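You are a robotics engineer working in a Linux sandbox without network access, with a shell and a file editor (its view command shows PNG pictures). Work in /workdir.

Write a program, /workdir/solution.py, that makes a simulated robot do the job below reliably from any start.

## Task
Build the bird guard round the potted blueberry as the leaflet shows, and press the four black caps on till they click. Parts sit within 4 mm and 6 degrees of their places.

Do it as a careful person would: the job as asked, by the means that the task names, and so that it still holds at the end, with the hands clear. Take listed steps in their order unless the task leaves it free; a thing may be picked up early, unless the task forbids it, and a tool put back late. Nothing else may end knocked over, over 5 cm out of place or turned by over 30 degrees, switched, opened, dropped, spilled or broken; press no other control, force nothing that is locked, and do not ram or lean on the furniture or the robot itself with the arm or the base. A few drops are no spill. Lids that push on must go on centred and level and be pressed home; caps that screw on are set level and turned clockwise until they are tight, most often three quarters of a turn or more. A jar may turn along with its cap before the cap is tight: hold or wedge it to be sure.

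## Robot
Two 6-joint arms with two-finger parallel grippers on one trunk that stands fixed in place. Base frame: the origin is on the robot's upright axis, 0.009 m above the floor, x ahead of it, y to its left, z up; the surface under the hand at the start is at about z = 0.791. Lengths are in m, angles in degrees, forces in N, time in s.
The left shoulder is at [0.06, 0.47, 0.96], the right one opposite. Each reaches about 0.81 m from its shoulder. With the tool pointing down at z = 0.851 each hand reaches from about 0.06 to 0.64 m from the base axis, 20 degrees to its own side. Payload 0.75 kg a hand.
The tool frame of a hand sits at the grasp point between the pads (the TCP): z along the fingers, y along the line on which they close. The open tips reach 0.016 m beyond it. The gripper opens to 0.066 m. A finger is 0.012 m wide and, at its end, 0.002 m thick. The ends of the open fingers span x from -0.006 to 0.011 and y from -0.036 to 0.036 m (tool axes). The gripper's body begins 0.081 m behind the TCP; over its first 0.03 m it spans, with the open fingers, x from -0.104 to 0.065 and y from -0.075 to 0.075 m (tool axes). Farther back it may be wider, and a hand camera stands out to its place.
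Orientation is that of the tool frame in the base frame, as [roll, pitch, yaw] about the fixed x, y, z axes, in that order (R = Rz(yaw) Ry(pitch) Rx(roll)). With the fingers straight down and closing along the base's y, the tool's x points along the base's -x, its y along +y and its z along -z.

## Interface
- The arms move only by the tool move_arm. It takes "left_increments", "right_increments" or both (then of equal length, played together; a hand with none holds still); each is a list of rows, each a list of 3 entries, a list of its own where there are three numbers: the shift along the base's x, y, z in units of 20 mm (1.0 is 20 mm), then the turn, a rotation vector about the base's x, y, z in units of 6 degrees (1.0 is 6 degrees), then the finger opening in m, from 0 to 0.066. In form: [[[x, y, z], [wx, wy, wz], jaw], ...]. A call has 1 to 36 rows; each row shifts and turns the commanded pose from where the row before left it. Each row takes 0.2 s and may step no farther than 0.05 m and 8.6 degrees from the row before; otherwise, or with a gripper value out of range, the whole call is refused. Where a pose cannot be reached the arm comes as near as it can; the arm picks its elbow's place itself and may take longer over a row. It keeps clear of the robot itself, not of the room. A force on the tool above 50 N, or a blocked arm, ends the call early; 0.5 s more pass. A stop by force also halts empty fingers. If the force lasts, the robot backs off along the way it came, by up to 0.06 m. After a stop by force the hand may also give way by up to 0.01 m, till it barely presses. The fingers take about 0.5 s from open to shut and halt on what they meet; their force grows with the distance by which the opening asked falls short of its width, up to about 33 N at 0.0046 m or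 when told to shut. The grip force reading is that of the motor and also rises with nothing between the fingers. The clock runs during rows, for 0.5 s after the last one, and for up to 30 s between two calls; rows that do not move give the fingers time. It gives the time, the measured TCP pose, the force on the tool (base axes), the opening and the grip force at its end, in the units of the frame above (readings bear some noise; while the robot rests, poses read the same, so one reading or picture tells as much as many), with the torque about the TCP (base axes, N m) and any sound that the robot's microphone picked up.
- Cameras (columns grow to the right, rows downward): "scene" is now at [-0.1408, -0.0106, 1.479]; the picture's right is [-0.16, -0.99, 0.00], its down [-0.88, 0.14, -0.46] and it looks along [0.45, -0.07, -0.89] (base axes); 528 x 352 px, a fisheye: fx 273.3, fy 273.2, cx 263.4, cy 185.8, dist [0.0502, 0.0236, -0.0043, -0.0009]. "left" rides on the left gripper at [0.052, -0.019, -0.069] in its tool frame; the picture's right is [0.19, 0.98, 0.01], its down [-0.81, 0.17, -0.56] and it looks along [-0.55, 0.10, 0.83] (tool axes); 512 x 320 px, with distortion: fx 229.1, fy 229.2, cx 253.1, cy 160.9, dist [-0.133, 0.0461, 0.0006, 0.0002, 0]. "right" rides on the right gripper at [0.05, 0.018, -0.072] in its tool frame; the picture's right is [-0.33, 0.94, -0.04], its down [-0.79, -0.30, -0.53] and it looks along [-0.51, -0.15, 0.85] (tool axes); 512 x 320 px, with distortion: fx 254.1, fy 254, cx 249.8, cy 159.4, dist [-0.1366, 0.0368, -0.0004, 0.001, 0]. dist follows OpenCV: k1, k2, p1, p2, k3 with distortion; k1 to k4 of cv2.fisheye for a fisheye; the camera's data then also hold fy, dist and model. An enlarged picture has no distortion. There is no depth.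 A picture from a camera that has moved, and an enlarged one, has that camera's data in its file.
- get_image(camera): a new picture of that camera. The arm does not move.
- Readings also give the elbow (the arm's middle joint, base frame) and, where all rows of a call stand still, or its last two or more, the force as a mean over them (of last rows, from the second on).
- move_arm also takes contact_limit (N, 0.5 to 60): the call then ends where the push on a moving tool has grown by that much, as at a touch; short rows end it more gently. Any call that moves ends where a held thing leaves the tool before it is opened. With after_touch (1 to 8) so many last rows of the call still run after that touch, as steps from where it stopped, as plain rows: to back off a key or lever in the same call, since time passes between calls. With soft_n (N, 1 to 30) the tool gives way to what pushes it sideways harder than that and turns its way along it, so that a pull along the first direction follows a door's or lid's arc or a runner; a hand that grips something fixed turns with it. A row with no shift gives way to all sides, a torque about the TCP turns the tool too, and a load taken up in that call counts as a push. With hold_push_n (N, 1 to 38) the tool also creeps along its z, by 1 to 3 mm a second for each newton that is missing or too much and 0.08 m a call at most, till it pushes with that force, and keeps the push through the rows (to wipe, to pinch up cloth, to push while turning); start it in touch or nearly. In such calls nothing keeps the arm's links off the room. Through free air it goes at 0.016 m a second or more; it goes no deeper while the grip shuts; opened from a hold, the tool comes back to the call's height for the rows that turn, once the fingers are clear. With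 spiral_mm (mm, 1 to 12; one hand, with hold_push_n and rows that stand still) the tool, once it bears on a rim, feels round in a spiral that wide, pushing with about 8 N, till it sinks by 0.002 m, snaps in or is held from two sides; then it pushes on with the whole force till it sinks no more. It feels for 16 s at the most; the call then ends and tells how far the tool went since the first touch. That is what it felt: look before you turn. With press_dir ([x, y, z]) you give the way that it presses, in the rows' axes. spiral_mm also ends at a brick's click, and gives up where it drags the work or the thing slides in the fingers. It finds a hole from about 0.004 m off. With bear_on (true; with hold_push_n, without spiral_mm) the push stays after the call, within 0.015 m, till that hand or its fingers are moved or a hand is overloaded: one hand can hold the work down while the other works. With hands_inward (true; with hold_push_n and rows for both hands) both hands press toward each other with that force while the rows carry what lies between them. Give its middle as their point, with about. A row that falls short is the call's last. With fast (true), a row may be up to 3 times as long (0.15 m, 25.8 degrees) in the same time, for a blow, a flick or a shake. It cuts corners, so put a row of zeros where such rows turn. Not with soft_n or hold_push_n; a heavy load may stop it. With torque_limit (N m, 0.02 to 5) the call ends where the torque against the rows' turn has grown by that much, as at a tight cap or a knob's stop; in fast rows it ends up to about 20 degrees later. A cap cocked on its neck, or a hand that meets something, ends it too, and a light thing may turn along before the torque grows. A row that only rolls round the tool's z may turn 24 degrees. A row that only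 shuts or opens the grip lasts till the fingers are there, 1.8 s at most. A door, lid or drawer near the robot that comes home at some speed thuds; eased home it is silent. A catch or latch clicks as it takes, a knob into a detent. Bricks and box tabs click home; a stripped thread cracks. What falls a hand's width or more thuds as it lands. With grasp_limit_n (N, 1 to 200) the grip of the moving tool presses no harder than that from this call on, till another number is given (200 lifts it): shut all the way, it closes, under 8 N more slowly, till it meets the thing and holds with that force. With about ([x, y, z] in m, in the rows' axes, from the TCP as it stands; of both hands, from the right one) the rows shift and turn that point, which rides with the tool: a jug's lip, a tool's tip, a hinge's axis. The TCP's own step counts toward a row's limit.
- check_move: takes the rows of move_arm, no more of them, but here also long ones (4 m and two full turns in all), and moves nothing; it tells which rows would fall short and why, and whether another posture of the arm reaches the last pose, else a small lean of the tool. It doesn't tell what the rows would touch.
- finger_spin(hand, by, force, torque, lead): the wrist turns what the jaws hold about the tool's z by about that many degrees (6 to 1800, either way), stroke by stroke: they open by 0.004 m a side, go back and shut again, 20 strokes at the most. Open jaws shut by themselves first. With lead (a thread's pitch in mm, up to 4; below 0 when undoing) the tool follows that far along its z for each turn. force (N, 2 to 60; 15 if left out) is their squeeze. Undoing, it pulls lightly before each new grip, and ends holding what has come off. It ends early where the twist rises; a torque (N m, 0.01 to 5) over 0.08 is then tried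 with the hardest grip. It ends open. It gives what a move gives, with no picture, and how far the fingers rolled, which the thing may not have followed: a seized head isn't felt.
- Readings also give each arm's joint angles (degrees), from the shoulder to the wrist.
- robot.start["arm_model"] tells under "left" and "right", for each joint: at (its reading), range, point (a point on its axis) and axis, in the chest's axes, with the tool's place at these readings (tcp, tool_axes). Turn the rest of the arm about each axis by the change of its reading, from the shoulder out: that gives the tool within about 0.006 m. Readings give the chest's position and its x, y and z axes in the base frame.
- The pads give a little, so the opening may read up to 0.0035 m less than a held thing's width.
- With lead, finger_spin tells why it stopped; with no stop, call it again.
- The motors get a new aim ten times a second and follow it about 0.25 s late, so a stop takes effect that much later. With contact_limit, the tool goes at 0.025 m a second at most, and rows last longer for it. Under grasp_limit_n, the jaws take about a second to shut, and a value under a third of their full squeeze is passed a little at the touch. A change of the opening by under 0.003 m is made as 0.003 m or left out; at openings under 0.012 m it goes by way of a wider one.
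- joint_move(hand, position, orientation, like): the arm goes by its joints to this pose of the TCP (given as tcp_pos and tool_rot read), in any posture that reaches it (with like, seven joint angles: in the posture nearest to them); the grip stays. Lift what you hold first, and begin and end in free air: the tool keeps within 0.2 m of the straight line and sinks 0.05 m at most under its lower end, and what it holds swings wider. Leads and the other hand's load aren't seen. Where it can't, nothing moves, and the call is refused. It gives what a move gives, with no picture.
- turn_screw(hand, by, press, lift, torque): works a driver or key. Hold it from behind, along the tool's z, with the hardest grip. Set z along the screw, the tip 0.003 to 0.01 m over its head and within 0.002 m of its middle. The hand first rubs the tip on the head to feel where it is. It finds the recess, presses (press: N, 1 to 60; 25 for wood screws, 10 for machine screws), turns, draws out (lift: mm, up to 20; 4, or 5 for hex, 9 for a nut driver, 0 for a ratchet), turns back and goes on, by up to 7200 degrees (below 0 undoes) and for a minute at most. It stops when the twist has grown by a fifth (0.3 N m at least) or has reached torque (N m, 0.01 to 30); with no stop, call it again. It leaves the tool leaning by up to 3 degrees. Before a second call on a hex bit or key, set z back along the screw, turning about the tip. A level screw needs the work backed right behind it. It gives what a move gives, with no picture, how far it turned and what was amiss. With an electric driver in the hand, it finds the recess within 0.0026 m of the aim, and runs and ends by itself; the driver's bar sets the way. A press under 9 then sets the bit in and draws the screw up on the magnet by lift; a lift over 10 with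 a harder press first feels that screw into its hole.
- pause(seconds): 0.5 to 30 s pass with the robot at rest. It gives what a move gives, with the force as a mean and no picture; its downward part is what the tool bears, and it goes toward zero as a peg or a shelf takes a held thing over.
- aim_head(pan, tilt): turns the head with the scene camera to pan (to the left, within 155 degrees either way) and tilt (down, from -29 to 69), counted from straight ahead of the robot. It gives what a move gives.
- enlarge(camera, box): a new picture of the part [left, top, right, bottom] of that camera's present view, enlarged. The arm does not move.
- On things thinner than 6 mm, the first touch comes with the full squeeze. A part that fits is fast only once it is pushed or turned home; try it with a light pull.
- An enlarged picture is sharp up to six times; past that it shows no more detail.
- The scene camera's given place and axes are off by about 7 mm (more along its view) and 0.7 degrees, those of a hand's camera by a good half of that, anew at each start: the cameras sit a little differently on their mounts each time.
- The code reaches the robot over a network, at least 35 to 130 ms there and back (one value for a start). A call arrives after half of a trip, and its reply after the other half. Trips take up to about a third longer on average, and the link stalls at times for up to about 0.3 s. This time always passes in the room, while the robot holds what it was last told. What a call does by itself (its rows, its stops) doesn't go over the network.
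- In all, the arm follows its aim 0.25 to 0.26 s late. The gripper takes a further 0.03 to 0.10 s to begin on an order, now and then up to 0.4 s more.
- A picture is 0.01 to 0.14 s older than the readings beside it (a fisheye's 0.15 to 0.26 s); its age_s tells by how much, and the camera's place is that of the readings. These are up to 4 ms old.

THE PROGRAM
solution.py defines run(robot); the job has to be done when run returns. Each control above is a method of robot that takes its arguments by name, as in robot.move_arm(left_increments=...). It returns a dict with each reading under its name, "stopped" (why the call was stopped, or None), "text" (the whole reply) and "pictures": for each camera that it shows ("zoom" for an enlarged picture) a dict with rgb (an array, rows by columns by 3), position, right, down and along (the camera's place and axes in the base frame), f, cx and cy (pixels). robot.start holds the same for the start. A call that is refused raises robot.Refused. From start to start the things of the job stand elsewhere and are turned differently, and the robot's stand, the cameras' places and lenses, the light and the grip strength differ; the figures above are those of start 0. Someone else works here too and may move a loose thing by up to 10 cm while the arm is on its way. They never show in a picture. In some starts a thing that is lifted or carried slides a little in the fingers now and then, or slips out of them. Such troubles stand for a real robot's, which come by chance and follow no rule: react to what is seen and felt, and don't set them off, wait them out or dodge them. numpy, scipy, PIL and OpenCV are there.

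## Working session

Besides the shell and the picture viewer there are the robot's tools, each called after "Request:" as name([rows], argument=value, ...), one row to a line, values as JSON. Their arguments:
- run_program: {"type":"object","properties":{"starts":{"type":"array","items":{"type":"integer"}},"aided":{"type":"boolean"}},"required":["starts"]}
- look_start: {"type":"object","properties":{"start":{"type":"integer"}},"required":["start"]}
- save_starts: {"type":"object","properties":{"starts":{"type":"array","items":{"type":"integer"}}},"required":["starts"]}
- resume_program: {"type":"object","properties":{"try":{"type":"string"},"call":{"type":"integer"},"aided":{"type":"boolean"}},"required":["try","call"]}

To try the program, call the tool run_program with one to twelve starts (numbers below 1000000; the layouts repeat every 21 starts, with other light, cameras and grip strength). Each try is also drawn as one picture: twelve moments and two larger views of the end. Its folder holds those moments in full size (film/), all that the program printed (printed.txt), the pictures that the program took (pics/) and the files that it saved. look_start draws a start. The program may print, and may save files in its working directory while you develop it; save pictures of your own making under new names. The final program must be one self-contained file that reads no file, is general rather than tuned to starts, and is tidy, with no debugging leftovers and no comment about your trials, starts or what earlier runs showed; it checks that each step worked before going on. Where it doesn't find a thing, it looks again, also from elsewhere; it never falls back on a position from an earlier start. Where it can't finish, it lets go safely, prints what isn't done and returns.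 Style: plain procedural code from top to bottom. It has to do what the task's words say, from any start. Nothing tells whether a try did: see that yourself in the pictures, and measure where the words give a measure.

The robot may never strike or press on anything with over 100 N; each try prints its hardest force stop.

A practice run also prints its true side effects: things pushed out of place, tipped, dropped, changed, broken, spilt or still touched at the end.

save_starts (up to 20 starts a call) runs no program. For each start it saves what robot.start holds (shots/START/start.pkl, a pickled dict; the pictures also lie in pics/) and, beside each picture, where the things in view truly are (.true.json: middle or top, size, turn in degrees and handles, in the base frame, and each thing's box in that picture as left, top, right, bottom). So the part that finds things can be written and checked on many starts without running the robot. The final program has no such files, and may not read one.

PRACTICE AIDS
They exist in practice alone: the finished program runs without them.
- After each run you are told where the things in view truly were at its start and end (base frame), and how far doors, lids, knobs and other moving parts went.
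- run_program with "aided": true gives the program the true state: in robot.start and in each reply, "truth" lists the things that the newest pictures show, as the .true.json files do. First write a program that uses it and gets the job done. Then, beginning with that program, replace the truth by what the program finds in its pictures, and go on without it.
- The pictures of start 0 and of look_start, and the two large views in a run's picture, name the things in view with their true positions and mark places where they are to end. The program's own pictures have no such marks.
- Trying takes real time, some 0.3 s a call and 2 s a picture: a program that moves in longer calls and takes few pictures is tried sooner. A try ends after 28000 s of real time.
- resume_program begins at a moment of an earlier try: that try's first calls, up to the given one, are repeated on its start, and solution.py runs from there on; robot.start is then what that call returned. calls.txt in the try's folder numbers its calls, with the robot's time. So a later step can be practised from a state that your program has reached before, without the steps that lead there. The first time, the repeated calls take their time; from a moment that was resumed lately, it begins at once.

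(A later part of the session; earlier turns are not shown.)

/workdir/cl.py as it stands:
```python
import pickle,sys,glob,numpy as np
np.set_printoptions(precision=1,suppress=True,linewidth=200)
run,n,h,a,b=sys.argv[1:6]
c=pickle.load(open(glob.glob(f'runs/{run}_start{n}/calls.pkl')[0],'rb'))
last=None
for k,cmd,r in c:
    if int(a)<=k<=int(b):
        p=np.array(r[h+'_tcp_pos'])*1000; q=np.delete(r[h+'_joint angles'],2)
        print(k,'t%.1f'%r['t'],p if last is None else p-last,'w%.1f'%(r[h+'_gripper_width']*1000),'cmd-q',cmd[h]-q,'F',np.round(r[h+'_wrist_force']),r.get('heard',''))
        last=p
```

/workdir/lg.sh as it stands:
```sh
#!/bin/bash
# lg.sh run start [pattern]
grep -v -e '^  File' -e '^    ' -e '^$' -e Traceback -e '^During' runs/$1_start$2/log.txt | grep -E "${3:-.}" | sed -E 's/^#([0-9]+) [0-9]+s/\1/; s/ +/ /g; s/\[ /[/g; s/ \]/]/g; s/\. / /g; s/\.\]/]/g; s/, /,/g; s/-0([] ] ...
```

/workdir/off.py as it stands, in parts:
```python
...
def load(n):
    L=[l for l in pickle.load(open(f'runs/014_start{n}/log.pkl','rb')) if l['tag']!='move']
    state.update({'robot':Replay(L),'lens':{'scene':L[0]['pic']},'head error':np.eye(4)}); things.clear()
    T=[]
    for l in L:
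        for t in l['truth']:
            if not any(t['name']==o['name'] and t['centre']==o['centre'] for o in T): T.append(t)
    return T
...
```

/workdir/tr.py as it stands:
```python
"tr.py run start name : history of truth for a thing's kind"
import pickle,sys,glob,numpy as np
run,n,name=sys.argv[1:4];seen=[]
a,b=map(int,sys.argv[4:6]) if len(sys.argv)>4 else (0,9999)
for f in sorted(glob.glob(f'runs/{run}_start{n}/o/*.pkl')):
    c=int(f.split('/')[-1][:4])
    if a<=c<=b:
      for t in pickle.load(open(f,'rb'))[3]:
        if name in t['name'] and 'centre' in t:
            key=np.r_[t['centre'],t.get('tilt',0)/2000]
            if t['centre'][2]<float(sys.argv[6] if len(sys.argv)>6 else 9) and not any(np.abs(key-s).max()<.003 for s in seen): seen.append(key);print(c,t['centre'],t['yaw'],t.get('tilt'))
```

Request:
run_program(starts=[22,49,46,34,35,24,68,30,32,41,37,40], aided=true)

```text
start 22: the program ran to its end; ended at 1801 s after 976 calls; force stops 0; side effects: none; picture: runs/021_start22/film.png
truly, at the start (base frame, m): grooved post middle [0.557, 0.333, 0.908], turned -179.0 degrees; mesh panel middle [0.574, 0.213, 0.883], turned -85.0 degrees; grooved post middle [0.484, 0.327, 0.908], turned 95.0 degrees; mesh panel middle [0.524, 0.209, 0.883], turned -85.0 degrees; grooved post middle [0.411, 0.321, 0.908], turned 95.0 degrees; mesh panel middle [0.473, 0.205, 0.883], turned -85.0 degrees; grooved post middle [0.338, 0.316, 0.908], turned 95.0 degrees; mesh panel middle [0.422, 0.201, 0.883], turned -85.0 degrees; little saucer middle [0.376, -0.149, 0.819], turned -85.0 degrees; potted blueberry middle [0.383, -0.26, 0.887], turned -85.0 degrees; mesh roof middle [0.54, -0.248, 0.826], turned -85.0 degrees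; bird scarer middle [0.55, -0.12, 0.848], turned -85.0 degrees; post cap middle [0.289, 0.04, 0.809], turned -142.0 degrees; post cap middle [0.339, 0.129, 0.822], turned 147.0 degrees; post cap middle [0.297, 0.286, 0.822], turned -160.0 degrees; post cap middle [0.683, 0.147, 0.809], turned -180.0 degrees
truly, at the end (base frame, m): grooved post middle [0.535, 0.103, 0.914], turned -168.0 degrees; mesh panel middle [0.55, 0.03, 0.916], turned -78.0 degrees; grooved post middle [0.421, -0.071, 0.914], turned 102.0 degrees; mesh panel middle [0.492, -0.055, 0.916], turned -168.0 degrees; grooved post middle [0.392, 0.073, 0.914], turned -168.0 degrees; mesh panel middle [0.463, 0.087, 0.916], turned 12.0 degrees; grooved post middle [0.565, -0.041, 0.914], turned -78.0 degrees; mesh panel middle [0.407, 0.0, 0.916], turned -78.0 degrees; little saucer middle [0.479, 0.016, 0.824], turned 132.0 degrees; potted blueberry middle [0.476, 0.015, 0.897], turned -33.0 degrees; mesh roof middle [0.478, 0.018, 1.008], turned 12.0 degrees; bird scarer middle [0.55, -0.12, 0.848], turned -85.0 degrees; post cap middle [0.421, -0.071, 1.014], turned -49.0 degrees; post cap middle [0.535, 0.103, 1.014], turned 94.0 degrees; post cap middle [0.565, -0.041, 1.014], turned -161.0 degrees; post cap middle [0.683, 0.147, 0.809], turned -180.0 degrees
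Setback: no loose cap is to be found.
Setback: no loose cap is to be found.
Setback: no loose cap is to be found.
Setback: no loose cap is to be found.
Setback: no loose cap is to be found.
Setback: no loose cap is to be found.
Setback: no loose cap is to be found.
Setback: no loose cap is to be found.
FAILED RuntimeError('too many')

start 49: the program ran to its end; ended at 1694 s after 973 calls; force stops 0; side effects: none; picture: runs/021_start49/film.png
truly, at the start (base frame, m): grooved post middle [0.569, 0.324, 0.907], turned 88.0 degrees; mesh panel middle [0.567, 0.204, 0.882], turned -92.0 degrees; grooved post middle [0.496, 0.327, 0.907], turned -92.0 degrees; mesh panel middle [0.516, 0.206, 0.882], turned -92.0 degrees; grooved post middle [0.423, 0.33, 0.907], turned 91.0 degrees; mesh panel middle [0.466, 0.208, 0.882], turned -92.0 degrees; grooved post middle [0.351, 0.333, 0.907], turned 88.0 degrees; mesh panel middle [0.416, 0.21, 0.882], turned -92.0 degrees; little saucer middle [0.332, -0.128, 0.818], turned -92.0 degrees; potted blueberry middle [0.288, -0.318, 0.886], turned 113.0 degrees; mesh roof middle [0.482, -0.246, 0.825], turned -92.0 degrees; bird scarer middle [0.506, -0.121, 0.847], turned -92.0 degrees; post cap middle [0.63, 0.269, 0.809], turned -69.0 degrees; post cap middle [0.268, 0.322, 0.809], turned 108.0 degrees; post cap middle [0.26, 0.155, 0.809], turned -133.0 degrees; guard board middle [0.439, 0.008, 0.813], turned -92.0 degrees
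truly, at the end (base frame, m): grooved post middle [0.515, 0.097, 0.913], turned 96.0 degrees; mesh panel middle [0.523, 0.025, 0.914], turned -84.0 degrees; grooved post middle [0.531, -0.047, 0.913], turned -84.0 degrees; mesh panel middle [0.458, -0.055, 0.914], turned -174.0 degrees; grooved post middle [0.387, -0.063, 0.913], turned 96.0 degrees; mesh panel middle [0.442, 0.088, 0.914], turned 6.0 degrees; grooved post middle [0.371, 0.081, 0.913], turned -174.0 degrees; mesh panel middle [0.38, 0.009, 0.914], turned -84.0 degrees; little saucer middle [0.451, 0.016, 0.824], turned -165.0 degrees; potted blueberry middle [0.453, 0.018, 0.896], turned 168.0 degrees; mesh roof middle [0.451, 0.016, 1.005], turned 7.0 degrees; bird scarer middle [0.506, -0.121, 0.847], turned -92.0 degrees; post cap middle [0.531, -0.047, 1.012], turned 138.0 degrees; post cap middle [0.515, 0.097, 1.012], turned 98.0 degrees; post cap middle [0.26, 0.155, 0.809], turned -133.0 degrees; post cap middle [0.387, -0.063, 1.012], turned 87.0 degrees
truly, parts that move: small spray bottle trigger turns from 0 (shut) to 20 (open) degrees: -0 at the start, -0 to -0 on the way, -0 at the end
Setback: no loose cap is to be found.
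Setback: no loose cap is to be found.
Setback: no loose cap is to be found.
Setback: no loose cap is to be found.
Setback: no loose cap is to be found.
Setback: no loose cap is to be found.
Setback: no loose cap is to be found.
Setback: no loose cap is to be found.
FAILED RuntimeError('too many')

start 46: the program ran to its end; ended at 1414 s after 1102 calls; force stops 3, the hardest at 52 N; side effects: none; picture: runs/021_start46/film.png
truly, at the start (base frame, m): grooved post middle [0.601, 0.34, 0.91], turned 90.0 degrees; mesh panel middle [0.604, 0.223, 0.886], turned -90.0 degrees; grooved post middle [0.53, 0.34, 0.91], turned 90.0 degrees; mesh panel middle [0.555, 0.223, 0.886], turned -90.0 degrees; grooved post middle [0.459, 0.34, 0.91], turned -86.0 degrees; mesh panel middle [0.506, 0.222, 0.886], turned -90.0 degrees; grooved post middle [0.388, 0.339, 0.91], turned 90.0 degrees; mesh panel middle [0.457, 0.222, 0.886], turned -90.0 degrees; little saucer middle [0.39, -0.113, 0.824], turned -90.0 degrees; potted blueberry middle [0.389, -0.221, 0.89], turned -90.0 degrees; mesh roof middle [0.542, -0.221, 0.831], turned -90.0 degrees; bird scarer middle [0.56, -0.097, 0.852], turned -90.0 degrees; post cap middle [0.456, 0.407, 0.814], turned -64.0 degrees; post cap middle [0.379, 0.386, 0.815], turned 11.0 degrees; guard board middle [0.489, 0.025, 0.819], turned -90.0 degrees; guard base middle [0.527, 0.025, 0.831], turned -90.0 degrees
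truly, at the end (base frame, m): grooved post middle [0.423, 0.097, 0.916], turned -171.0 degrees; mesh panel middle [0.574, 0.048, 0.918], turned -81.0 degrees; grooved post middle [0.563, 0.118, 0.916], turned 99.0 degrees; mesh panel middle [0.514, -0.034, 0.918], turned -171.0 degrees; grooved post middle [0.445, -0.044, 0.916], turned -81.0 degrees; mesh panel middle [0.494, 0.107, 0.918], turned 8.0 degrees; grooved post middle [0.585, -0.022, 0.916], turned -82.0 degrees; mesh panel middle [0.434, 0.026, 0.918], turned -81.0 degrees; little saucer middle [0.504, 0.037, 0.829], turned -69.0 degrees; potted blueberry middle [0.501, 0.038, 0.9], turned -41.0 degrees; mesh roof middle [0.504, 0.038, 1.007], turned 8.0 degrees; bird scarer middle [0.504, 0.038, 1.034], turned -83.0 degrees; post cap middle [0.445, -0.044, 1.013], turned 95.0 degrees; post cap middle [0.585, -0.022, 1.013], turned 70.0 degrees; post cap middle [0.423, 0.097, 1.013], turned 22.0 degrees; post cap middle [0.563, 0.118, 1.013], turned 169.0 degrees
The bird guard is built, and all four caps have clicked.

start 34: the program ran to its end; ended at 904 s after 532 calls; force stops 0; side effects: none; picture: runs/021_start34/film.png
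truly, at the start (base frame, m): grooved post middle [0.606, 0.208, 0.902], turned 84.0 degrees; mesh panel middle [0.597, 0.094, 0.878], turned -96.0 degrees; grooved post middle [0.537, 0.215, 0.902], turned 84.0 degrees; mesh panel middle [0.549, 0.098, 0.878], turned -96.0 degrees; grooved post middle [0.467, 0.222, 0.902], turned 84.0 degrees; mesh panel middle [0.501, 0.103, 0.878], turned -96.0 degrees; grooved post middle [0.398, 0.229, 0.902], turned 84.0 degrees; mesh panel middle [0.453, 0.108, 0.878], turned -96.0 degrees; little saucer middle [0.354, -0.211, 0.817], turned -96.0 degrees; potted blueberry middle [0.335, -0.394, 0.882], turned -59.0 degrees; mesh roof middle [0.491, -0.332, 0.824], turned -96.0 degrees; bird scarer middle [0.522, -0.214, 0.844], turned -96.0 degrees; post cap middle [0.408, 0.057, 0.82], turned 159.0 degrees; post cap middle [0.44, 0.281, 0.808], turned 100.0 degrees; post cap middle [0.321, 0.179, 0.808], turned -98.0 degrees; post cap middle [0.672, 0.057, 0.808], turned -4.0 degrees
truly, at the end (base frame, m): grooved post middle [0.439, -0.014, 0.908], turned 84.0 degrees; mesh panel middle [0.51, -0.021, 0.909], turned -6.0 degrees; grooved post middle [0.425, -0.153, 0.908], turned 85.0 degrees; mesh panel middle [0.57, -0.096, 0.909], turned -95.0 degrees; grooved post middle [0.563, -0.167, 0.908], turned -96.0 degrees; mesh panel middle [0.389, 0.305, 0.815], turned -100.0 degrees; grooved post middle [0.577, -0.028, 0.908], turned -6.0 degrees; mesh panel middle [0.495, -0.159, 0.909], turned 174.0 degrees; little saucer middle [0.502, -0.091, 0.823], turned 159.0 degrees; potted blueberry middle [0.501, -0.093, 0.891], turned 5.0 degrees; mesh roof middle [0.491, -0.332, 0.824], turned -96.0 degrees; bird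 scarer middle [0.522, -0.214, 0.844], turned -96.0 degrees; post cap middle [0.408, 0.057, 0.82], turned 160.0 degrees; post cap middle [0.433, 0.259, 0.808], turned -89.0 degrees; post cap middle [0.321, 0.179, 0.808], turned -98.0 degrees; bottle cap middle [0.467, 0.634, 1.117], turned -153.0 degrees
Setback: the left arm was stopped (stopped in row 5 (left hand): the held thing left the tool; the commanded pose is now the measured one).
Setback: the left arm was stopped (stopped in row 6 (left hand): the held thing left the tool; the commanded pose is now the measured one).
Setback: no hand can take the panel to its place.
Setback: no hand can take the panel to its place.
Setback: no hand can take the panel to its place.
Setback: no hand can take the panel to its place.
Setback: no hand can take the panel to its place.
Setback: no hand can take the panel to its place.
FAILED RuntimeError('too many')

start 35: the program ran to its end; ended at 703 s after 338 calls; force stops 0; side effects: guard plant on the floor; picture: runs/021_start35/film.png
truly, at the start (base frame, m): grooved post middle [0.618, 0.21, 0.917], turned 90.0 degrees; mesh panel middle [0.62, 0.091, 0.893], turned -90.0 degrees; grooved post middle [0.546, 0.21, 0.917], turned 90.0 degrees; mesh panel middle [0.57, 0.091, 0.893], turned -90.0 degrees; grooved post middle [0.474, 0.21, 0.917], turned 90.0 degrees; mesh panel middle [0.521, 0.091, 0.893], turned -90.0 degrees; grooved post middle [0.402, 0.211, 0.917], turned 90.0 degrees; mesh panel middle [0.471, 0.092, 0.893], turned -90.0 degrees; little saucer middle [0.4, -0.246, 0.83], turned -90.0 degrees; potted blueberry middle [0.398, -0.356, 0.897], turned -90.0 degrees; mesh roof middle [0.553, -0.357, 0.837], turned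 -90.0 degrees; bird scarer middle [0.573, -0.233, 0.858], turned -90.0 degrees; post cap middle [0.384, 0.037, 0.833], turned 65.0 degrees; post cap middle [0.328, 0.037, 0.821], turned -143.0 degrees; post cap middle [0.378, 0.3, 0.821], turned -58.0 degrees; sown clay pot middle [0.39, 0.672, 0.854], turned 68.0 degrees
truly, at the end (base frame, m): grooved post middle [0.618, 0.21, 0.917], turned 90.0 degrees; mesh panel middle [0.62, 0.091, 0.893], turned -90.0 degrees; grooved post middle [0.546, 0.21, 0.917], turned 90.0 degrees; mesh panel middle [0.57, 0.091, 0.893], turned -90.0 degrees; grooved post middle [0.474, 0.21, 0.917], turned 90.0 degrees; mesh panel middle [0.521, 0.091, 0.893], turned -90.0 degrees; grooved post middle [0.402, 0.211, 0.917], turned 90.0 degrees; mesh panel middle [0.471, 0.092, 0.893], turned -90.0 degrees; little saucer middle [0.512, -0.11, 0.835], turned 116.0 degrees; mesh roof middle [0.553, -0.357, 0.837], turned -90.0 degrees; bird scarer middle [0.573, -0.233, 0.858], turned -90.0 degrees; post cap middle [0.384, 0.037, 0.833], turned 65.0 degrees; post cap middle [0.328, 0.037, 0.821], turned -143.0 degrees; post cap middle [0.378, 0.3, 0.821], turned -58.0 degrees; small spray bottle middle [0.578, -0.577, 0.921], turned 101.0 degrees; bird guard leaflet middle [0.785, -0.244, 0.941], turned -90.0 degrees
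truly, parts that move: small spray bottle trigger turns from 0 (shut) to 20 (open) degrees: -0 at the start, -0 to -0 on the way, -0 at the end
Setback: the right arm was stopped (stopped in row 8 (right hand): the held thing left the tool; the commanded pose is now the measured one).
Setback: the right arm was stopped (stopped in row 14 (right hand): the held thing left the tool; the commanded pose is now the measured one).
Setback: the plant is not seen where it should be.
Setback: the plant is not seen where it should be.
Setback: the right arm was stopped (out of reach).
Setback: the plant is not seen where it should be.
Setback: the plant is not seen where it should be.
Setback: the plant is not seen where it should be.
FAILED RuntimeError('too many')

start 24: the program ran to its end; ended at 927 s after 648 calls; force stops 0; side effects: none; picture: runs/021_start24/film.png
truly, at the start (base frame, m): grooved post middle [0.61, 0.296, 0.901], turned 95.0 degrees; mesh panel middle [0.628, 0.185, 0.876], turned -85.0 degrees; grooved post middle [0.537, 0.29, 0.901], turned 95.0 degrees; mesh panel middle [0.578, 0.172, 0.876], turned -85.0 degrees; grooved post middle [0.465, 0.283, 0.901], turned 95.0 degrees; mesh panel middle [0.528, 0.168, 0.876], turned -85.0 degrees; grooved post middle [0.392, 0.276, 0.901], turned 95.0 degrees; mesh panel middle [0.477, 0.163, 0.876], turned -85.0 degrees; little saucer middle [0.435, -0.185, 0.812], turned -85.0 degrees; potted blueberry middle [0.443, -0.295, 0.881], turned -85.0 degrees; mesh roof middle [0.599, -0.282, 0.82], turned -85.0 degrees; bird scarer middle [0.607, -0.154, 0.841], turned -85.0 degrees; post cap middle [0.564, 0.342, 0.803], turned -153.0 degrees; post cap middle [0.398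, 0.214, 0.816], turned 158.0 degrees; post cap middle [0.391, 0.332, 0.803], turned -176.0 degrees; post cap middle [0.333, 0.102, 0.803], turned -106.0 degrees
truly, at the end (base frame, m): grooved post middle [0.437, 0.009, 0.907], turned 21.0 degrees; mesh panel middle [0.463, -0.059, 0.909], turned -69.0 degrees; grooved post middle [0.573, 0.062, 0.907], turned 112.0 degrees; mesh panel middle [0.6, -0.007, 0.909], turned -69.0 degrees; grooved post middle [0.49, -0.127, 0.907], turned 21.0 degrees; mesh panel middle [0.557, -0.101, 0.909], turned -159.0 degrees; grooved post middle [0.626, -0.074, 0.907], turned -69.0 degrees; mesh panel middle [0.506, 0.036, 0.909], turned -159.0 degrees; little saucer middle [0.532, -0.033, 0.818], turned -17.0 degrees; potted blueberry middle [0.53, -0.033, 0.89], turned -34.0 degrees; mesh roof middle [0.531, -0.033, 1.0], turned -69.0 degrees; bird scarer middle [0.531, -0.033, 1.028], turned -126.0 degrees; post cap middle [0.437, 0.009, 1.006], turned -180.0 degrees; post cap middle [0.573, 0.062, 1.006], turned 149.0 degrees; post cap middle [0.49, -0.127, 1.006], turned -120.0 degrees; post cap middle [0.626, -0.074, 1.006], turned -105.0 degrees
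The bird guard is built, and all four caps have clicked.

start 68: the simulator could not run this start; take another

start 30: the program ran to its end; ended at 948 s after 631 calls; force stops 0; side effects: none; picture: runs/021_start30/film.png
truly, at the start (base frame, m): grooved post middle [0.567, 0.342, 0.914], turned 97.0 degrees; mesh panel middle [0.583, 0.222, 0.889], turned -86.0 degrees; grooved post middle [0.494, 0.336, 0.914], turned 94.0 degrees; mesh panel middle [0.533, 0.218, 0.889], turned -86.0 degrees; grooved post middle [0.422, 0.331, 0.914], turned 94.0 degrees; mesh panel middle [0.482, 0.215, 0.889], turned -86.0 degrees; grooved post middle [0.349, 0.325, 0.914], turned 94.0 degrees; mesh panel middle [0.432, 0.211, 0.889], turned -86.0 degrees; little saucer middle [0.383, -0.137, 0.825], turned -86.0 degrees; potted blueberry middle [0.39, -0.247, 0.893], turned -86.0 degrees; mesh roof middle [0.547, -0.236, 0.833], turned -86.0 degrees; bird scarer middle [0.557, -0.109, 0.854], turned -86.0 degrees; post cap middle [0.349, 0.035, 0.828], turned 84.0 degrees; post cap middle [0.289, 0.131, 0.816], turned 138.0 degrees; post cap middle [0.297, -0.124, 0.816], turned 149.0 degrees; post cap middle [0.275, 0.276, 0.816], turned 178.0 degrees
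truly, at the end (base frame, m): grooved post middle [0.543, 0.115, 0.92], turned 101.0 degrees; mesh panel middle [0.557, 0.043, 0.922], turned -79.0 degrees; grooved post middle [0.428, -0.056, 0.92], turned 101.0 degrees; mesh panel middle [0.501, -0.041, 0.922], turned -169.0 degrees; grooved post middle [0.4, 0.087, 0.92], turned -169.0 degrees; mesh panel middle [0.472, 0.102, 0.922], turned 11.0 degrees; grooved post middle [0.571, -0.028, 0.92], turned -79.0 degrees; mesh panel middle [0.415, 0.014, 0.922], turned -79.0 degrees; little saucer middle [0.486, 0.028, 0.831], turned 144.0 degrees; potted blueberry middle [0.485, 0.027, 0.903], turned -35.0 degrees; mesh roof middle [0.486, 0.028, 1.013], turned 11.0 degrees; bird scarer middle [0.486, 0.028, 1.04], turned -79.0 degrees; post cap middle [0.543, 0.115, 1.019], turned 103.0 degrees; post cap middle [0.4, 0.087, 1.019], turned 62.0 degrees; post cap middle [0.571, -0.028, 1.019], turned -62.0 degrees; post cap middle [0.428, -0.056, 1.019], turned 179.0 degrees
The bird guard is built, and all four caps have clicked.

start 32: the program ran to its end; ended at 949 s after 657 calls; force stops 0; side effects: none; picture: runs/021_start32/film.png
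truly, at the start (base frame, m): grooved post middle [0.611, 0.157, 0.918], turned 88.0 degrees; mesh panel middle [0.613, 0.036, 0.893], turned -92.0 degrees; grooved post middle [0.538, 0.16, 0.918], turned 88.0 degrees; mesh panel middle [0.56, 0.038, 0.893], turned -92.0 degrees; grooved post middle [0.465, 0.163, 0.918], turned 88.0 degrees; mesh panel middle [0.512, 0.04, 0.893], turned -92.0 degrees; grooved post middle [0.392, 0.166, 0.918], turned 88.0 degrees; mesh panel middle [0.461, 0.043, 0.893], turned -92.0 degrees; little saucer middle [0.372, -0.297, 0.829], turned -92.0 degrees; potted blueberry middle [0.366, -0.408, 0.898], turned -92.0 degrees; mesh roof middle [0.523, -0.415, 0.837], turned -92.0 degrees; bird scarer middle [0.315, -0.056, 0.846], turned 178.0 degrees; post cap middle [0.427, 0.047, 0.833], turned 142.0 degrees; post cap middle [0.29, -0.231, 0.82], turned 177.0 degrees; post cap middle [0.378, -0.063, 0.833], turned 150.0 degrees; post cap middle [0.312, 0.071, 0.824], turned 145.0 degrees
truly, at the end (base frame, m): grooved post middle [0.422, -0.093, 0.924], turned 82.0 degrees; mesh panel middle [0.412, -0.164, 0.926], turned -98.0 degrees; grooved post middle [0.402, -0.237, 0.924], turned -7.0 degrees; mesh panel middle [0.494, -0.102, 0.926], turned 172.0 degrees; grooved post middle [0.546, -0.257, 0.924], turned -8.0 degrees; mesh panel middle [0.556, -0.186, 0.926], turned -98.0 degrees; grooved post middle [0.566, -0.113, 0.924], turned 82.0 degrees; mesh panel middle [0.473, -0.247, 0.926], turned 172.0 degrees; little saucer middle [0.484, -0.174, 0.835], turned -150.0 degrees; potted blueberry middle [0.483, -0.176, 0.907], turned -40.0 degrees; mesh roof middle [0.483, -0.175, 1.018], turned -98.0 degrees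; bird scarer middle [0.483, -0.175, 1.045], turned -159.0 degrees; post cap middle [0.402, -0.237, 1.024], turned 123.0 degrees; post cap middle [0.546, -0.257, 1.024], turned -77.0 degrees; post cap middle [0.422, -0.093, 1.024], turned 152.0 degrees; post cap middle [0.566, -0.113, 1.024], turned 147.0 degrees
The bird guard is built, and all four caps have clicked.

start 41: the program ran to its end; ended at 927 s after 515 calls; force stops 0; side effects: none; picture: runs/021_start41/film.png
truly, at the start (base frame, m): grooved post middle [0.605, 0.15, 0.898], turned -91.0 degrees; mesh panel middle [0.599, 0.035, 0.874], turned -95.0 degrees; grooved post middle [0.535, 0.156, 0.898], turned 85.0 degrees; mesh panel middle [0.551, 0.039, 0.874], turned -95.0 degrees; grooved post middle [0.466, 0.161, 0.898], turned 85.0 degrees; mesh panel middle [0.494, 0.034, 0.874], turned -97.0 degrees; grooved post middle [0.396, 0.167, 0.898], turned 85.0 degrees; mesh panel middle [0.454, 0.047, 0.874], turned -95.0 degrees; little saucer middle [0.361, -0.275, 0.813], turned -95.0 degrees; potted blueberry middle [0.352, -0.381, 0.878], turned -95.0 degrees; mesh roof middle [0.501, -0.394, 0.82], turned -95.0 degrees; bird scarer middle [0.529, -0.275, 0.84], turned -95.0 degrees; post cap middle [0.54, 0.25, 0.804], turned -129.0 degrees; post cap middle [0.282, -0.02, 0.804], turned 18.0 degrees; post cap middle [0.412, 0.011, 0.816], turned -127.0 degrees; grow bag rim middle [0.55, 0.884, 0.984]
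truly, at the end (base frame, m): grooved post middle [0.441, -0.077, 0.903], turned 176.0 degrees; mesh panel middle [0.603, 0.036, 0.874], turned -94.0 degrees; grooved post middle [0.431, -0.216, 0.903], turned -3.0 degrees; mesh panel middle [0.502, -0.22, 0.905], turned 176.0 degrees; grooved post middle [0.57, -0.226, 0.903], turned -94.0 degrees; mesh panel middle [0.53, 0.027, 0.835], turned -94.0 degrees; grooved post middle [0.58, -0.087, 0.903], turned -4.0 degrees; mesh panel middle [0.575, -0.156, 0.905], turned -94.0 degrees; little saucer middle [0.506, -0.152, 0.818], turned 133.0 degrees; potted blueberry middle [0.504, -0.152, 0.887], turned -39.0 degrees; mesh roof middle [0.501, -0.393, 0.82], turned -94.0 degrees; bird scarer middle [0.529, -0.274, 0.84], turned -94.0 degrees; post cap middle [0.619, 0.199, 0.804], turned 171.0 degrees; post cap middle [0.54, 0.25, 0.804], turned -129.0 degrees; post cap middle [0.282, -0.02, 0.804], turned 18.0 degrees; post cap middle [0.41, 0.012, 0.816], turned -124.0 degrees
truly, parts that move: small spray bottle trigger turns from 0 (shut) to 20 (open) degrees: -0 at the start, -0 to -0 on the way, -0 at the end
Setback: the panel is not seen where it should be.
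Setback: the panel is not seen where it should be.
Setback: the panel is not seen where it should be.
Setback: the panel is not seen where it should be.
Setback: the panel is not seen where it should be.
Setback: the right hand missed the panel.
Setback: the panel is not seen where it should be.
Setback: the right hand missed the panel.
FAILED RuntimeError('too many')

start 37: the program ran to its end; ended at 899 s after 634 calls; force stops 0; side effects: none; picture: runs/021_start37/film.png
truly, at the start (base frame, m): grooved post middle [0.633, 0.267, 0.903], turned 84.0 degrees; mesh panel middle [0.623, 0.153, 0.879], turned -96.0 degrees; grooved post middle [0.564, 0.275, 0.903], turned 175.0 degrees; mesh panel middle [0.579, 0.158, 0.879], turned -96.0 degrees; grooved post middle [0.495, 0.282, 0.903], turned -99.0 degrees; mesh panel middle [0.531, 0.163, 0.879], turned -96.0 degrees; grooved post middle [0.426, 0.29, 0.903], turned 84.0 degrees; mesh panel middle [0.484, 0.168, 0.879], turned -96.0 degrees; little saucer middle [0.378, -0.149, 0.819], turned -96.0 degrees; potted blueberry middle [0.348, -0.329, 0.884], turned 16.0 degrees; mesh roof middle [0.513, -0.271, 0.826], turned -96.0 degrees; bird scarer middle [0.545, -0.153, 0.846], turned -96.0 degrees; post cap middle [0.411, 0.345, 0.81], turned 168.0 degrees; post cap middle [0.575, 0.363, 0.81], turned -89.0 degrees; post cap middle [0.328, 0.252, 0.81], turned 138.0 degrees; post cap middle [0.317, 0.051, 0.81], turned 169.0 degrees
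truly, at the end (base frame, m): grooved post middle [0.452, 0.051, 0.909], turned 75.0 degrees; mesh panel middle [0.434, -0.017, 0.911], turned -105.0 degrees; grooved post middle [0.55, -0.12, 0.909], turned 165.0 degrees; mesh panel middle [0.484, -0.102, 0.911], turned 166.0 degrees; grooved post middle [0.416, -0.084, 0.909], turned -15.0 degrees; mesh panel middle [0.568, -0.053, 0.911], turned -105.0 degrees; grooved post middle [0.586, 0.015, 0.909], turned 75.0 degrees; mesh panel middle [0.52, 0.033, 0.911], turned -15.0 degrees; little saucer middle [0.501, -0.035, 0.824], turned 177.0 degrees; potted blueberry middle [0.502, -0.036, 0.893], turned 81.0 degrees; mesh roof middle [0.501, -0.035, 0.998], turned -16.0 degrees; bird scarer middle [0.501, -0.034, 1.024], turned -104.0 degrees; post cap middle [0.416, -0.084, 1.004], turned 154.0 degrees; post cap middle [0.452, 0.051, 1.004], turned 94.0 degrees; post cap middle [0.586, 0.015, 1.004], turned -86.0 degrees; post cap middle [0.55, -0.12, 1.004], turned -126.0 degrees
The bird guard is built, and all four caps have clicked.

start 40: the program ran to its end; ended at 326 s after 229 calls; force stops 0; side effects: guard post is still touched; picture: runs/021_start40/film.png
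truly, at the start (base frame, m): grooved post middle [0.57, 0.325, 0.918], turned 89.0 degrees; mesh panel middle [0.575, 0.205, 0.892], turned -91.0 degrees; grooved post middle [0.497, 0.327, 0.918], turned 175.0 degrees; mesh panel middle [0.524, 0.206, 0.892], turned -91.0 degrees; grooved post middle [0.424, 0.328, 0.918], turned 89.0 degrees; mesh panel middle [0.474, 0.207, 0.892], turned -91.0 degrees; grooved post middle [0.352, 0.329, 0.918], turned 89.0 degrees; mesh panel middle [0.424, 0.208, 0.892], turned -91.0 degrees; little saucer middle [0.343, -0.133, 0.829], turned -91.0 degrees; potted blueberry middle [0.321, -0.314, 0.897], turned -131.0 degrees; mesh roof middle [0.497, -0.247, 0.836], turned -91.0 degrees; bird scarer middle [0.518, -0.122, 0.858], turned -91.0 degrees; post cap middle [0.305, 0.08, 0.832], turned 112.0 degrees; post cap middle [0.412, 0.389, 0.819], turned -125.0 degrees; post cap middle [0.265, 0.012, 0.819], turned 175.0 degrees; guard board middle [0.448, 0.006, 0.824], turned -91.0 degrees
truly, at the end (base frame, m): grooved post middle [0.523, 0.099, 0.924], turned 97.0 degrees; mesh panel middle [0.575, 0.205, 0.892], turned -91.0 degrees; grooved post middle [0.489, 0.328, 1.121], turned 176.0 degrees; mesh panel middle [0.524, 0.206, 0.892], turned -91.0 degrees; grooved post middle [0.424, 0.328, 0.918], turned 89.0 degrees; mesh panel middle [0.474, 0.207, 0.892], turned -91.0 degrees; grooved post middle [0.352, 0.329, 0.918], turned 89.0 degrees; mesh panel middle [0.424, 0.208, 0.892], turned -91.0 degrees; little saucer middle [0.46, 0.019, 0.835], turned 161.0 degrees; potted blueberry middle [0.458, 0.018, 0.906], turned -84.0 degrees; mesh roof middle [0.497, -0.247, 0.836], turned -91.0 degrees; bird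 scarer middle [0.518, -0.122, 0.858], turned -91.0 degrees; post cap middle [0.305, 0.08, 0.832], turned 112.0 degrees; post cap middle [0.265, 0.012, 0.819], turned 175.0 degrees; small spray bottle trigger middle [0.549, -0.543, 0.987], turned to -0.0 degrees (shut 0.0, open 20.0); pouch top middle [0.843, 0.341, 0.934]
truly, parts that move: small spray bottle trigger turns from 0 (shut) to 20 (open) degrees: -0 at the start, -0 to -0 on the way, -0 at the end
Setback: no hand can take the post to its place.
Setback: no hand can take the post to its place.
Setback: no hand can take the post to its place.
Setback: no hand can take the post to its place.
Setback: no hand can take the post to its place.
Setback: no hand can take the post to its place.
Setback: no hand can take the post to its place.
Setback: no hand can take the post to its place.
FAILED RuntimeError('too many')
```

```bash
cd /workdir; W=160 ./lg.sh 021 35 | grep -v CKPT | sed -n '9,34p'; python3 tr.py 021 35 blueberry | head -20; grep -l "left the tool" runs/*/log.txt
```

```text
90 plan right seat 0.6 grip [2.4 -34.7 24.5] t15 [[40,35,79,-4,51,107]]
96 match saucer slr 0.89 [0 1.4 -4.5 1.1 0.9 0] 
96 to seat [0.5 -1 -15.3 -1 -0.8 0] base [0 0 0 0] err [3.4 0.6 0.3] lean 1.3/2
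105 match saucer slr 0.91 [0.2 0.1 0.3 0 0 0] 
105 to seat [-0.3 -0.8 -2 -0.4 -0.1 0] base [0 0 0 0] err [3.1 0.5 0] lean 0.4/0
111 match saucer slr 0.91 [0 0.3 -1.1 -0.3 0.2 0] 
111 to seat [0.1 -0.3 1 0.3 -0.2 0] base [0 0 0 0] err [2.7 0.2 0] lean 0.4/0
111 plan right seat 0.0 grip [0 0 54.3] t56 [[46,19,123,-64,67,139],[55,45,71,-62,67,107]]
113 match plant r 0.81 [0.2 -0.6 0 0 -0.1 0] err [5.2 -0.5 1.6] lean 0.0/0
116 took right plant True width 53.1 5.4 [0 -0.3 -1.4 -0.2 0.1 0.3]
117 !! stopped in row 8 (right hand): the held thing left the tool; the commanded pose is now the measured one []
117 SETBACK the right arm was stopped (stopped in row 8 (right hand): the held thing left the tool; the commanded pose is now the measured one) ['lift','feel','
125 plan right seat 0.1 grip [0 -0.3 52.9] t56 [[55,45,71,-62,67,107]]
126 !! stopped in row 14 (right hand): the held thing left the tool; the commanded pose is now the measured one []
126 SETBACK the right arm was stopped (stopped in row 14 (right hand): the held thing left the tool; the commanded pose is now the measured one) ['seat_part','t
133 survey ro70 po83 po81 po77 po74 pa92 pa80 pa95 pa74 sc78 ca87 ca84 ca80
139 survey ro70 po83 po80 po77 po74 pa92 pa80 pa95 pa74 sc78 ca87 ca83 ca79
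151 !! None ['heard: thud,thud,thud,thud']
156 plan right seat 4.0 grip [0 0 54.3] t48 [[12,36,84,55,25,-72],[24,41,73,54,60,-98]]
159 match plant sr 0.07 [0 0 0 0 0 0] err [261.7 -592.7 869.7] lean 0.0/91
159 SETBACK the plant is not seen where it should be ['take','match']
167 survey ro71 po83 po80 po77 po74 pa92 pa80 pa95 pa74 sc78 ca88 ca83 ca80
173 survey ro71 po83 po81 po77 po74 pa92 pa80 pa95 pa74 sc78 ca87 ca84 ca80
186 plan right seat 0.0 grip [0 0 54.3] t56 [[23,39,83,-70,52,107],[55,45,71,-62,67,107]]
189 match plant r 0.15 [0 0 0 0 0 0] err [253.4 -704.6 869.7] lean 0.1/91
189 SETBACK the plant is not seen where it should be ['take','match']
64 [0.398, -0.356, 0.897] -90.0 0
133 [0.222, -0.467, 1.22] -106.0 44
159 [0.386, 0.317, 0.035] -173.0 91
runs/016_start2/log.txt
runs/019_start3/log.txt
runs/021_start34/log.txt
runs/021_start35/log.txt
runs/021_start46/log.txt
```

```bash
cd /workdir && W=160 ./lg.sh 021 34 | grep -v CKPT | grep -B4 -A4 '!! stopped' | cut -c1-150
```

```text
221 match post sl 0.72 [0.4 0.4 0 0 0 0.3] err [3.1 -6 0.2] lean 0.1/0
227 took left post True width 21.5 33.3 [0 0.5 0.1 0.2 0.1 0.1]
230 match post sl 0.57 [0.8 1.1 0.2 0.5 -0.2 0.2] err [3.7 -6.4 29] lean 0.4/1
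230 plan left hand over 1.8 grip [-0.2 0.1 153.6] t45 [[41,4,97,41,54,-66]]
231 !! stopped in row 5 (left hand): the held thing left the tool; the commanded pose is now the measured one []
231 SETBACK the left arm was stopped (stopped in row 5 (left hand): the held thing left the tool; the commanded pose is now the measured one) ['hand_o
239 survey ro71 po80 po77 pa95 pa86 pa85 pa83 sc80 ca87 ca86 ca72
239 plan left hand over 2.1 grip [0 0 153.7] t45 [[14,35,69,46,76,-95],[49,15,71,31,62,-47]]
242 match post sl 0.72 [0.2 0.3 0.1 0 0 0.4] err [2.9 -5.9 0.3] lean 0.2/0
--
365 match panel slr 0.78 [0.9 0.1 0.2 0 -0.4 0] err [2.5 -5.6 0] lean 1.4/1
368 took left panel True width 2.6 32.9 [-1.2 -0.4 0.9 -0.1 -0.1 0.4]
372 match panel slr 0.74 [1.7 -0.6 -0.2 -0.1 0 0.3] err [2.1 -6.4 0] lean 1.9/2
372 plan left hand over 1.9 grip [0.2 -40.5 138.6] t75 [[40,9,111,96,48,-116]]
373 !! stopped in row 6 (left hand): the held thing left the tool; the commanded pose is now the measured one []
373 SETBACK the left arm was stopped (stopped in row 6 (left hand): the held thing left the tool; the commanded pose is now the measured one) ['hand_o
381 survey ro71 pa97 pa91 sc78 ca87 ca72
381 plan left hand over 2.1 grip [0 -40 137.4] t75 [[18,30,100,86,70,-131],[48,19,97,97,40,-112]]
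384 match panel sl 0.86 [-0.5 -0.4 0.5 -0.2 0 -0.1] err [2.7 -5.1 -0.1] lean 3.8/4
```

```bash
cd /workdir && python3 cl.py 021 35 right 115 128 | cut -c1-130; python3 - <<'EOF'
import pickle
C=pickle.load(open('/workdir/runs/021_start35/calls.pkl','rb'))
for n,c,r in C:
    if n in (117,126): print(r['text'][:700].replace('\n',' | '))
    if 116<=n<=127: print(n,r['right_gripper_force'],r['right_gripper_width'],r['right_tcp_pos'],r['right_tool_rot'],r.get('heard'))
EOF
python3 cl.py 021 34 left 227 233 | cut -c1-130; python3 cl.py 021 34 left 368 375 | cut -c1-130;  W=160 ./lg.sh 021 34 | grep -v CKPT | tail -36 | head -22
```

```text
115 t192.6 [ 402.2 -357.   877. ] w66.0 cmd-q [-0.1 -0.1 -0.1 -0.4  0.3  0.2] F [0. 2. 4.] 
116 t194.2 [ 0.  -0.6 -1.4] w53.1 cmd-q [ 0.  -0.4  0.  -0.3  0.3  0.1] F [2. 2. 2.] 
117 t196.8 [ 0.  -0.6 35.3] w42.7 cmd-q [ 0.1 -1.6 -0.5 -0.4  0.4  0.2] F [-0. -0. -0.] 
118 t203.0 [ 0.  -0.1 -0.1] w42.7 cmd-q [ 0.1 -0.   0.1 -0.1 -0.   0.2] F [-0. -1.  0.] 
119 t204.6 [ 0.9  1.  38.7] w42.7 cmd-q [-0.  -1.1 -0.2 -0.2  0.1  0.1] F [ 1. -1. -8.] 
126 t209.6 [110.1 240.2 -28.8] w21.7 cmd-q [ 0.3  1.2 -2.1 -0.3 -0.2 -0.5] F [-3. -3. -1.] 
127 t215.0 [-277.4 -352.5  331.4] w5.4 cmd-q [ 0.6 -1.9  3.2 -1.  -1.3 -0.7] F [3. 2. 7.] 
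116 5.4 0.0531 [0.4022, -0.3576, 0.8756] [179.6, 56.7, 129.6] None
t: 196.8 | left_tcp_pos: [0.4989, 0.1069, 1.055] | left_tool_rot: [-178.0, 29.0, 100.7] | left_wrist_force: [-2.2, 1.7, -0.1] | left_moment: [0.09, -0.11, 0.05] | left_gripper_width: 0.066 | left_gripper_force: 0.0 | left_joint angles: [32.0, 31.5, 0.0, 49.9, 22.6, 80.3, -48.1] | left_elbow: [0.2359, 0.3599, 1.1849] | right_tcp_pos: [0.4022, -0.3582, 0.9109] | right_tool_rot: [179.6, 56.7, 129.2] | right_wrist_force: [-0.2, -0.2, -0.2] | right_moment: [-0.04, -0.07, 0.05] | right_gripper_width: 0.0427 | right_gripper_force: 7.7 | right_joint angles: [45.5, 13.7, 0.0, 122.5, -61.9, 70.3, 133.2] | right_elbow: [0.1501, -0.378, 1.2371] | right joints allow a turn about the tool's z of: [40.0, -300.0] | chest position: [0.0001, 0.
117 7.7 0.0427 [0.4022, -0.3582, 0.9109] [179.6, 56.7, 129.2] None
118 8.5 0.0427 [0.4022, -0.3583, 0.9108] [179.7, 56.6, 129.3] None
119 8.3 0.0427 [0.4031, -0.3573, 0.9495] [178.7, 56.7, 128.4] None
t: 209.6 | left_tcp_pos: [0.231, 0.473, 1.241] | left_tool_rot: [-179.2, 29.1, -178.4] | left_wrist_force: [0.8, -1.2, 1.7] | left_moment: [0.02, 0.07, 0.04] | left_gripper_width: 0.066 | left_gripper_force: 0.1 | left_joint angles: [-2.2, -42.0, 0.0, 92.1, 1.1, 100.8, -0.4] | left_elbow: [-0.096, 0.4641, 1.223] | right_tcp_pos: [0.5132, -0.1171, 0.9207] | right_tool_rot: [178.9, 56.9, 154.0] | right_wrist_force: [-3.0, -3.4, -1.1] | right_moment: [0.06, 0.0, 0.11] | right_gripper_width: 0.0217 | right_gripper_force: 0.0 | right_joint angles: [54.5, 41.3, 0.0, 71.6, -61.7, 69.1, 105.0] | right_elbow: [0.2009, -0.272, 1.1461] | right joints allow a turn about the tool's z of: [70.0, -280.0] | chest position: [0.0001, 0.0001, 0.
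126 0.0 0.0217 [0.5132, -0.1171, 0.9207] [178.9, 56.9, 154.0] None
127 5.9 0.0054 [0.2358, -0.4696, 1.2521] [178.5, 29.6, 177.7] None
227 t356.3 [537.4 214.4 962.6] w21.5 cmd-q [ 0.1 -2.4 -0.5  0.4 -0.1  0. ] F [ 1.  1. -0.] 
228 t358.5 [ 0.3 -0.2 31.4] w21.5 cmd-q [ 0.1 -2.6 -0.6  0.2  0.3  0.2] F [ 3. -1. -7.] 
231 t361.3 [-54.5  -2.8  54.9] w0.0 cmd-q [ 25.7 -17.2  21.8  -2.9 -25.8  17. ] F [-5.  1. -3.] 
232 t367.1 [-254.6  258.5  201.3] w0.0 cmd-q [-3.1 -1.3  2.7  2.1 -1.2 -1.1] F [ 3. -1.  6.] 
233 t371.6 [0.  0.1 0. ] w0.0 cmd-q [-2.4 -0.8  1.9  1.3 -0.6 -0.6] F [ 3. -1.  6.] 
368 t557.1 [505.7 142.4 949.3] w2.6 cmd-q [ 0.1 -0.4 -0.   0.5  0.3 -0.3] F [3. 1. 4.] 
369 t559.3 [-1.7 -0.3 33.8] w2.6 cmd-q [ 0.1 -2.1 -0.7  0.4  0.6  0.4] F [ 2. -1. -7.] 
373 t563.0 [-22.5 -17.5  85.6] w0.0 cmd-q [ 20.5 -15.7  26.3  14.3 -22.6   0. ] F [-4.  2. -1.] 
374 t569.2 [-254.1  347.3  181.5] w0.0 cmd-q [-1.7 -1.1  2.6  1.5 -1.3  0. ] F [ 3. -2.  7.] 
375 t574.5 [-0.2 -0.1 -0.1] w0.0 cmd-q [-0.8 -0.7  1.8  0.4 -0.7  0.1] F [ 2. -1.  8.] 
399 took right panel True width 2.6 32.8 [0.3 -0.4 -1.7 -0.1 0 -0.1]
401 plan right seat 0.6 grip [0.3 -1.7 137.7] t35 [[45,20,85,-32,56,65]]
406 match panel slr 0.84 [0.5 -0.8 -0.2 -0.2 0 -0.1] 
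406 to seat [2 1.7 -171.5 0.2 -0.3 0.3] base [0 -0.4 0 0.1] err [-1.1 -5.5 -0.4] lean 0.3/0
412 match panel slr 0.82 [-0.1 0.4 -0.1 0.2 -0.1 -0.1] 
412 to seat [0.1 -0.4 -127.6 -0.2 0.1 -0.2] base [0 0 0 0] err [-0.6 -5 -0.4] lean 0.3/0
419 match panel slr 0.78 [0 0.3 0.1 -0.1 0 0] 
419 to seat [0.1 -0.9 0.2 0.2 0 0.1] base [0 0 0 0] err [-1.4 -5 0] lean 0.2/0
419 plan left seat 2.7 grip [0 -39.4 138.1] t65 [[16,58,39,66,77,-94],[64,38,64,-67,56,87]]
422 match panel sl 0.88 [0.6 0 -0.2 0 -0.2 0.1] err [2.6 -7.2 -0.3] lean 1.4/1
427 took left panel True width 2.6 32.4 [0.4 0.1 1.4 0 0 0.1]
430 match panel sl 0.90 [1.1 -0.3 -0.4 0 -0.5 0.4] err [2.7 -6.2 -1.1] lean 1.9/2
430 plan left seat 2.2 grip [-0.1 -39.6 139.9] t65 [[64,37,64,-67,55,87]]
436 match panel slr 0.91 [-0.3 -0.4 -0.4 -0.3 -0.2 0.3] 
436 to seat [1.2 2.2 -168.3 0.2 0.2 -0.5] base [-0.1 0 0 0] err [0.6 -6 -0.6] lean 0.3/0
442 match panel lr 0.92 [0.5 0.5 -0.1 0.2 0 -0.2] 
442 to seat [-0.6 -0.2 -127.9 -0.2 -0.1 0] base [0 0 0 0] err [0.7 -5.1 -0.9] lean 0.3/0
447 match panel r 0.86 [0.1 0 0.3 0 0 0] 
447 to seat [-0.4 0 0.1 0 0 0] base [0 0.1 0 0] err [-0.7 -6 0] lean 0.0/0
455 survey ro71 sc78 ca87 ca82 ca73
476 SETBACK no hand can take the panel to its place ['plan']
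484 survey ro71 sc78 ca87 ca83 ca73
```

```bash
cd /workdir && W=160 ./lg.sh 021 41 | grep -v CKPT | grep -m1 -B9 -A12 'SETB' | cut -c1-150; python3 tr.py 021 41 panel | tail -n +5 | awk 'NR<40' | grep -v -E ' 0$' | head -12; echo; W=160 ./lg.sh 021 40 | grep -v CKPT | grep -m1 -B5 'SETB'
```

```text
282 to seat [-1.8 -1.9 -42.2 -1.3 0.5 0.3] base [0.2 0.2 0 -0.1] err [6.9 0.1 -0.2] lean 1.4/2
292 match post slr 0.66 [-0.3 -0.5 -0.6 0 0.1 -0.2] 
292 to seat [-1.4 2 -35.7 4.2 3.6 0.1] base [0 -0.1 0 0] err [7.3 0.1 -0.1] lean 5.6/5
298 match post slr 0.70 [-0.2 0.4 -0.5 0.4 0.2 -0.1] 
298 to seat [-0.3 -0.4 -11.5 -0.3 -0.4 0.3] base [0 0.1 0 0.1] err [7.6 0 -0.8] lean 0.5/1
305 match post slr 0.64 [-0.1 0.2 0.2 -0.9 0.2 -0.1] 
305 to seat [-0.1 -0.1 -0.2 0.9 -0.3 0] base [0.1 -0.3 0 0.1] err [7.2 0.3 -0.1] lean 1.0/0
305 plan left hand over 3.4 grip [0 -20.9 139.5] t55 [[29,41,67,59,60,-91],[53,21,70,41,49,-53]]
309 match panel slr 0.31 [0 0 0 0 0 0] err [-0.5 -1.4 15.5] lean 0.1/40
309 SETBACK the panel is not seen where it should be ['take','match']
317 survey ro69 pa76 pa75 pa73 pa55 sc74 ca83 ca81 ca77
317 plan left hand over 3.4 grip [0 -20.9 139.5] t55 [[29,41,66,59,61,-91],[53,21,70,41,49,-53]]
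320 match panel sl 0.36 [0 0 0 0 0 0] err [-0.4 -0.8 15.5] lean 0.4/40
320 SETBACK the panel is not seen where it should be ['take','match']
327 survey ro68 pa78 pa76 pa73 pa57 sc74 ca83 ca81 ca78
327 plan left hand over 3.4 grip [0 -20.9 139.5] t55 [[29,40,67,59,60,-92],[53,21,70,41,49,-53]]
330 match panel sl 0.42 [11.9 -1.3 3.5 -0.2 1.1 0.8] err [12.4 -1.8 19] lean 0.6/40
330 took left panel False width 16.6 0.0 
330 plan left hand over 3.4 grip [0 -20.9 139.5] t55 [[31,29,87,64,51,-102],[53,21,70,41,49,-53]]
333 match panel sl 0.71 [2.7 -0.1 -0.3 -1.1 -0.9 -0.9] err [7.2 -1 -1.4] lean 4.4/1
336 took left panel True width 2.5 33.0 [0.2 -0.4 -1 -0.1 -0.2 0.2]
339 match panel sl 0.73 [0.3 -0.1 -3.5 -0.3 -0.2 0.6] err [8.1 0.1 -5.2] lean 5.0/5
153 [0.556, 0.039, 0.874] -95.0 4
153 [0.51, 0.034, 0.858] -95.0 40
339 [0.451, 0.044, 0.91] -95.0 5
343 [0.334, 0.0, 0.976] -90.0 1
355 [0.574, -0.16, 1.082] -94.0 1
364 [0.576, -0.16, 1.04] -94.0 1
377 [0.577, -0.16, 1.035] -95.0 1
443 [0.551, 0.038, 0.907] -94.0 1
443 [0.506, 0.035, 0.86] -94.0 37
448 [0.603, 0.036, 0.874] -94.0 4
448 [0.335, -0.08, 1.036] -89.0 1
448 [0.53, 0.027, 0.835] -94.0 78

162 to seat [0.2 -0.1 -0.4 0.5 -0.6 -0.9] base [-2.1 -1.3 0 -0.5] err [-0.5 0.6 -1.3] lean 0.8/0
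162 plan left hand over 2.7 grip [0 0 160.4] t25 [[8,17,87,26,75,-92],[61,17,67,12,74,-30]]
165 match post sl 0.54 [-0.4 -0.6 0 -0.1 -0.1 -0.8] err [-7.1 -3.5 -0.9] lean 1.0/0
171 took left post True width 22.6 32.7 [0.7 0 0.1 0 0.1 0]
175 match post slr 0.55 [4.1 3.1 2.5 -1 -1.2 0.1] err [0.3 1.5 0.4] lean 2.5/3
175 SETBACK no hand can take the post to its place ['plan']
```

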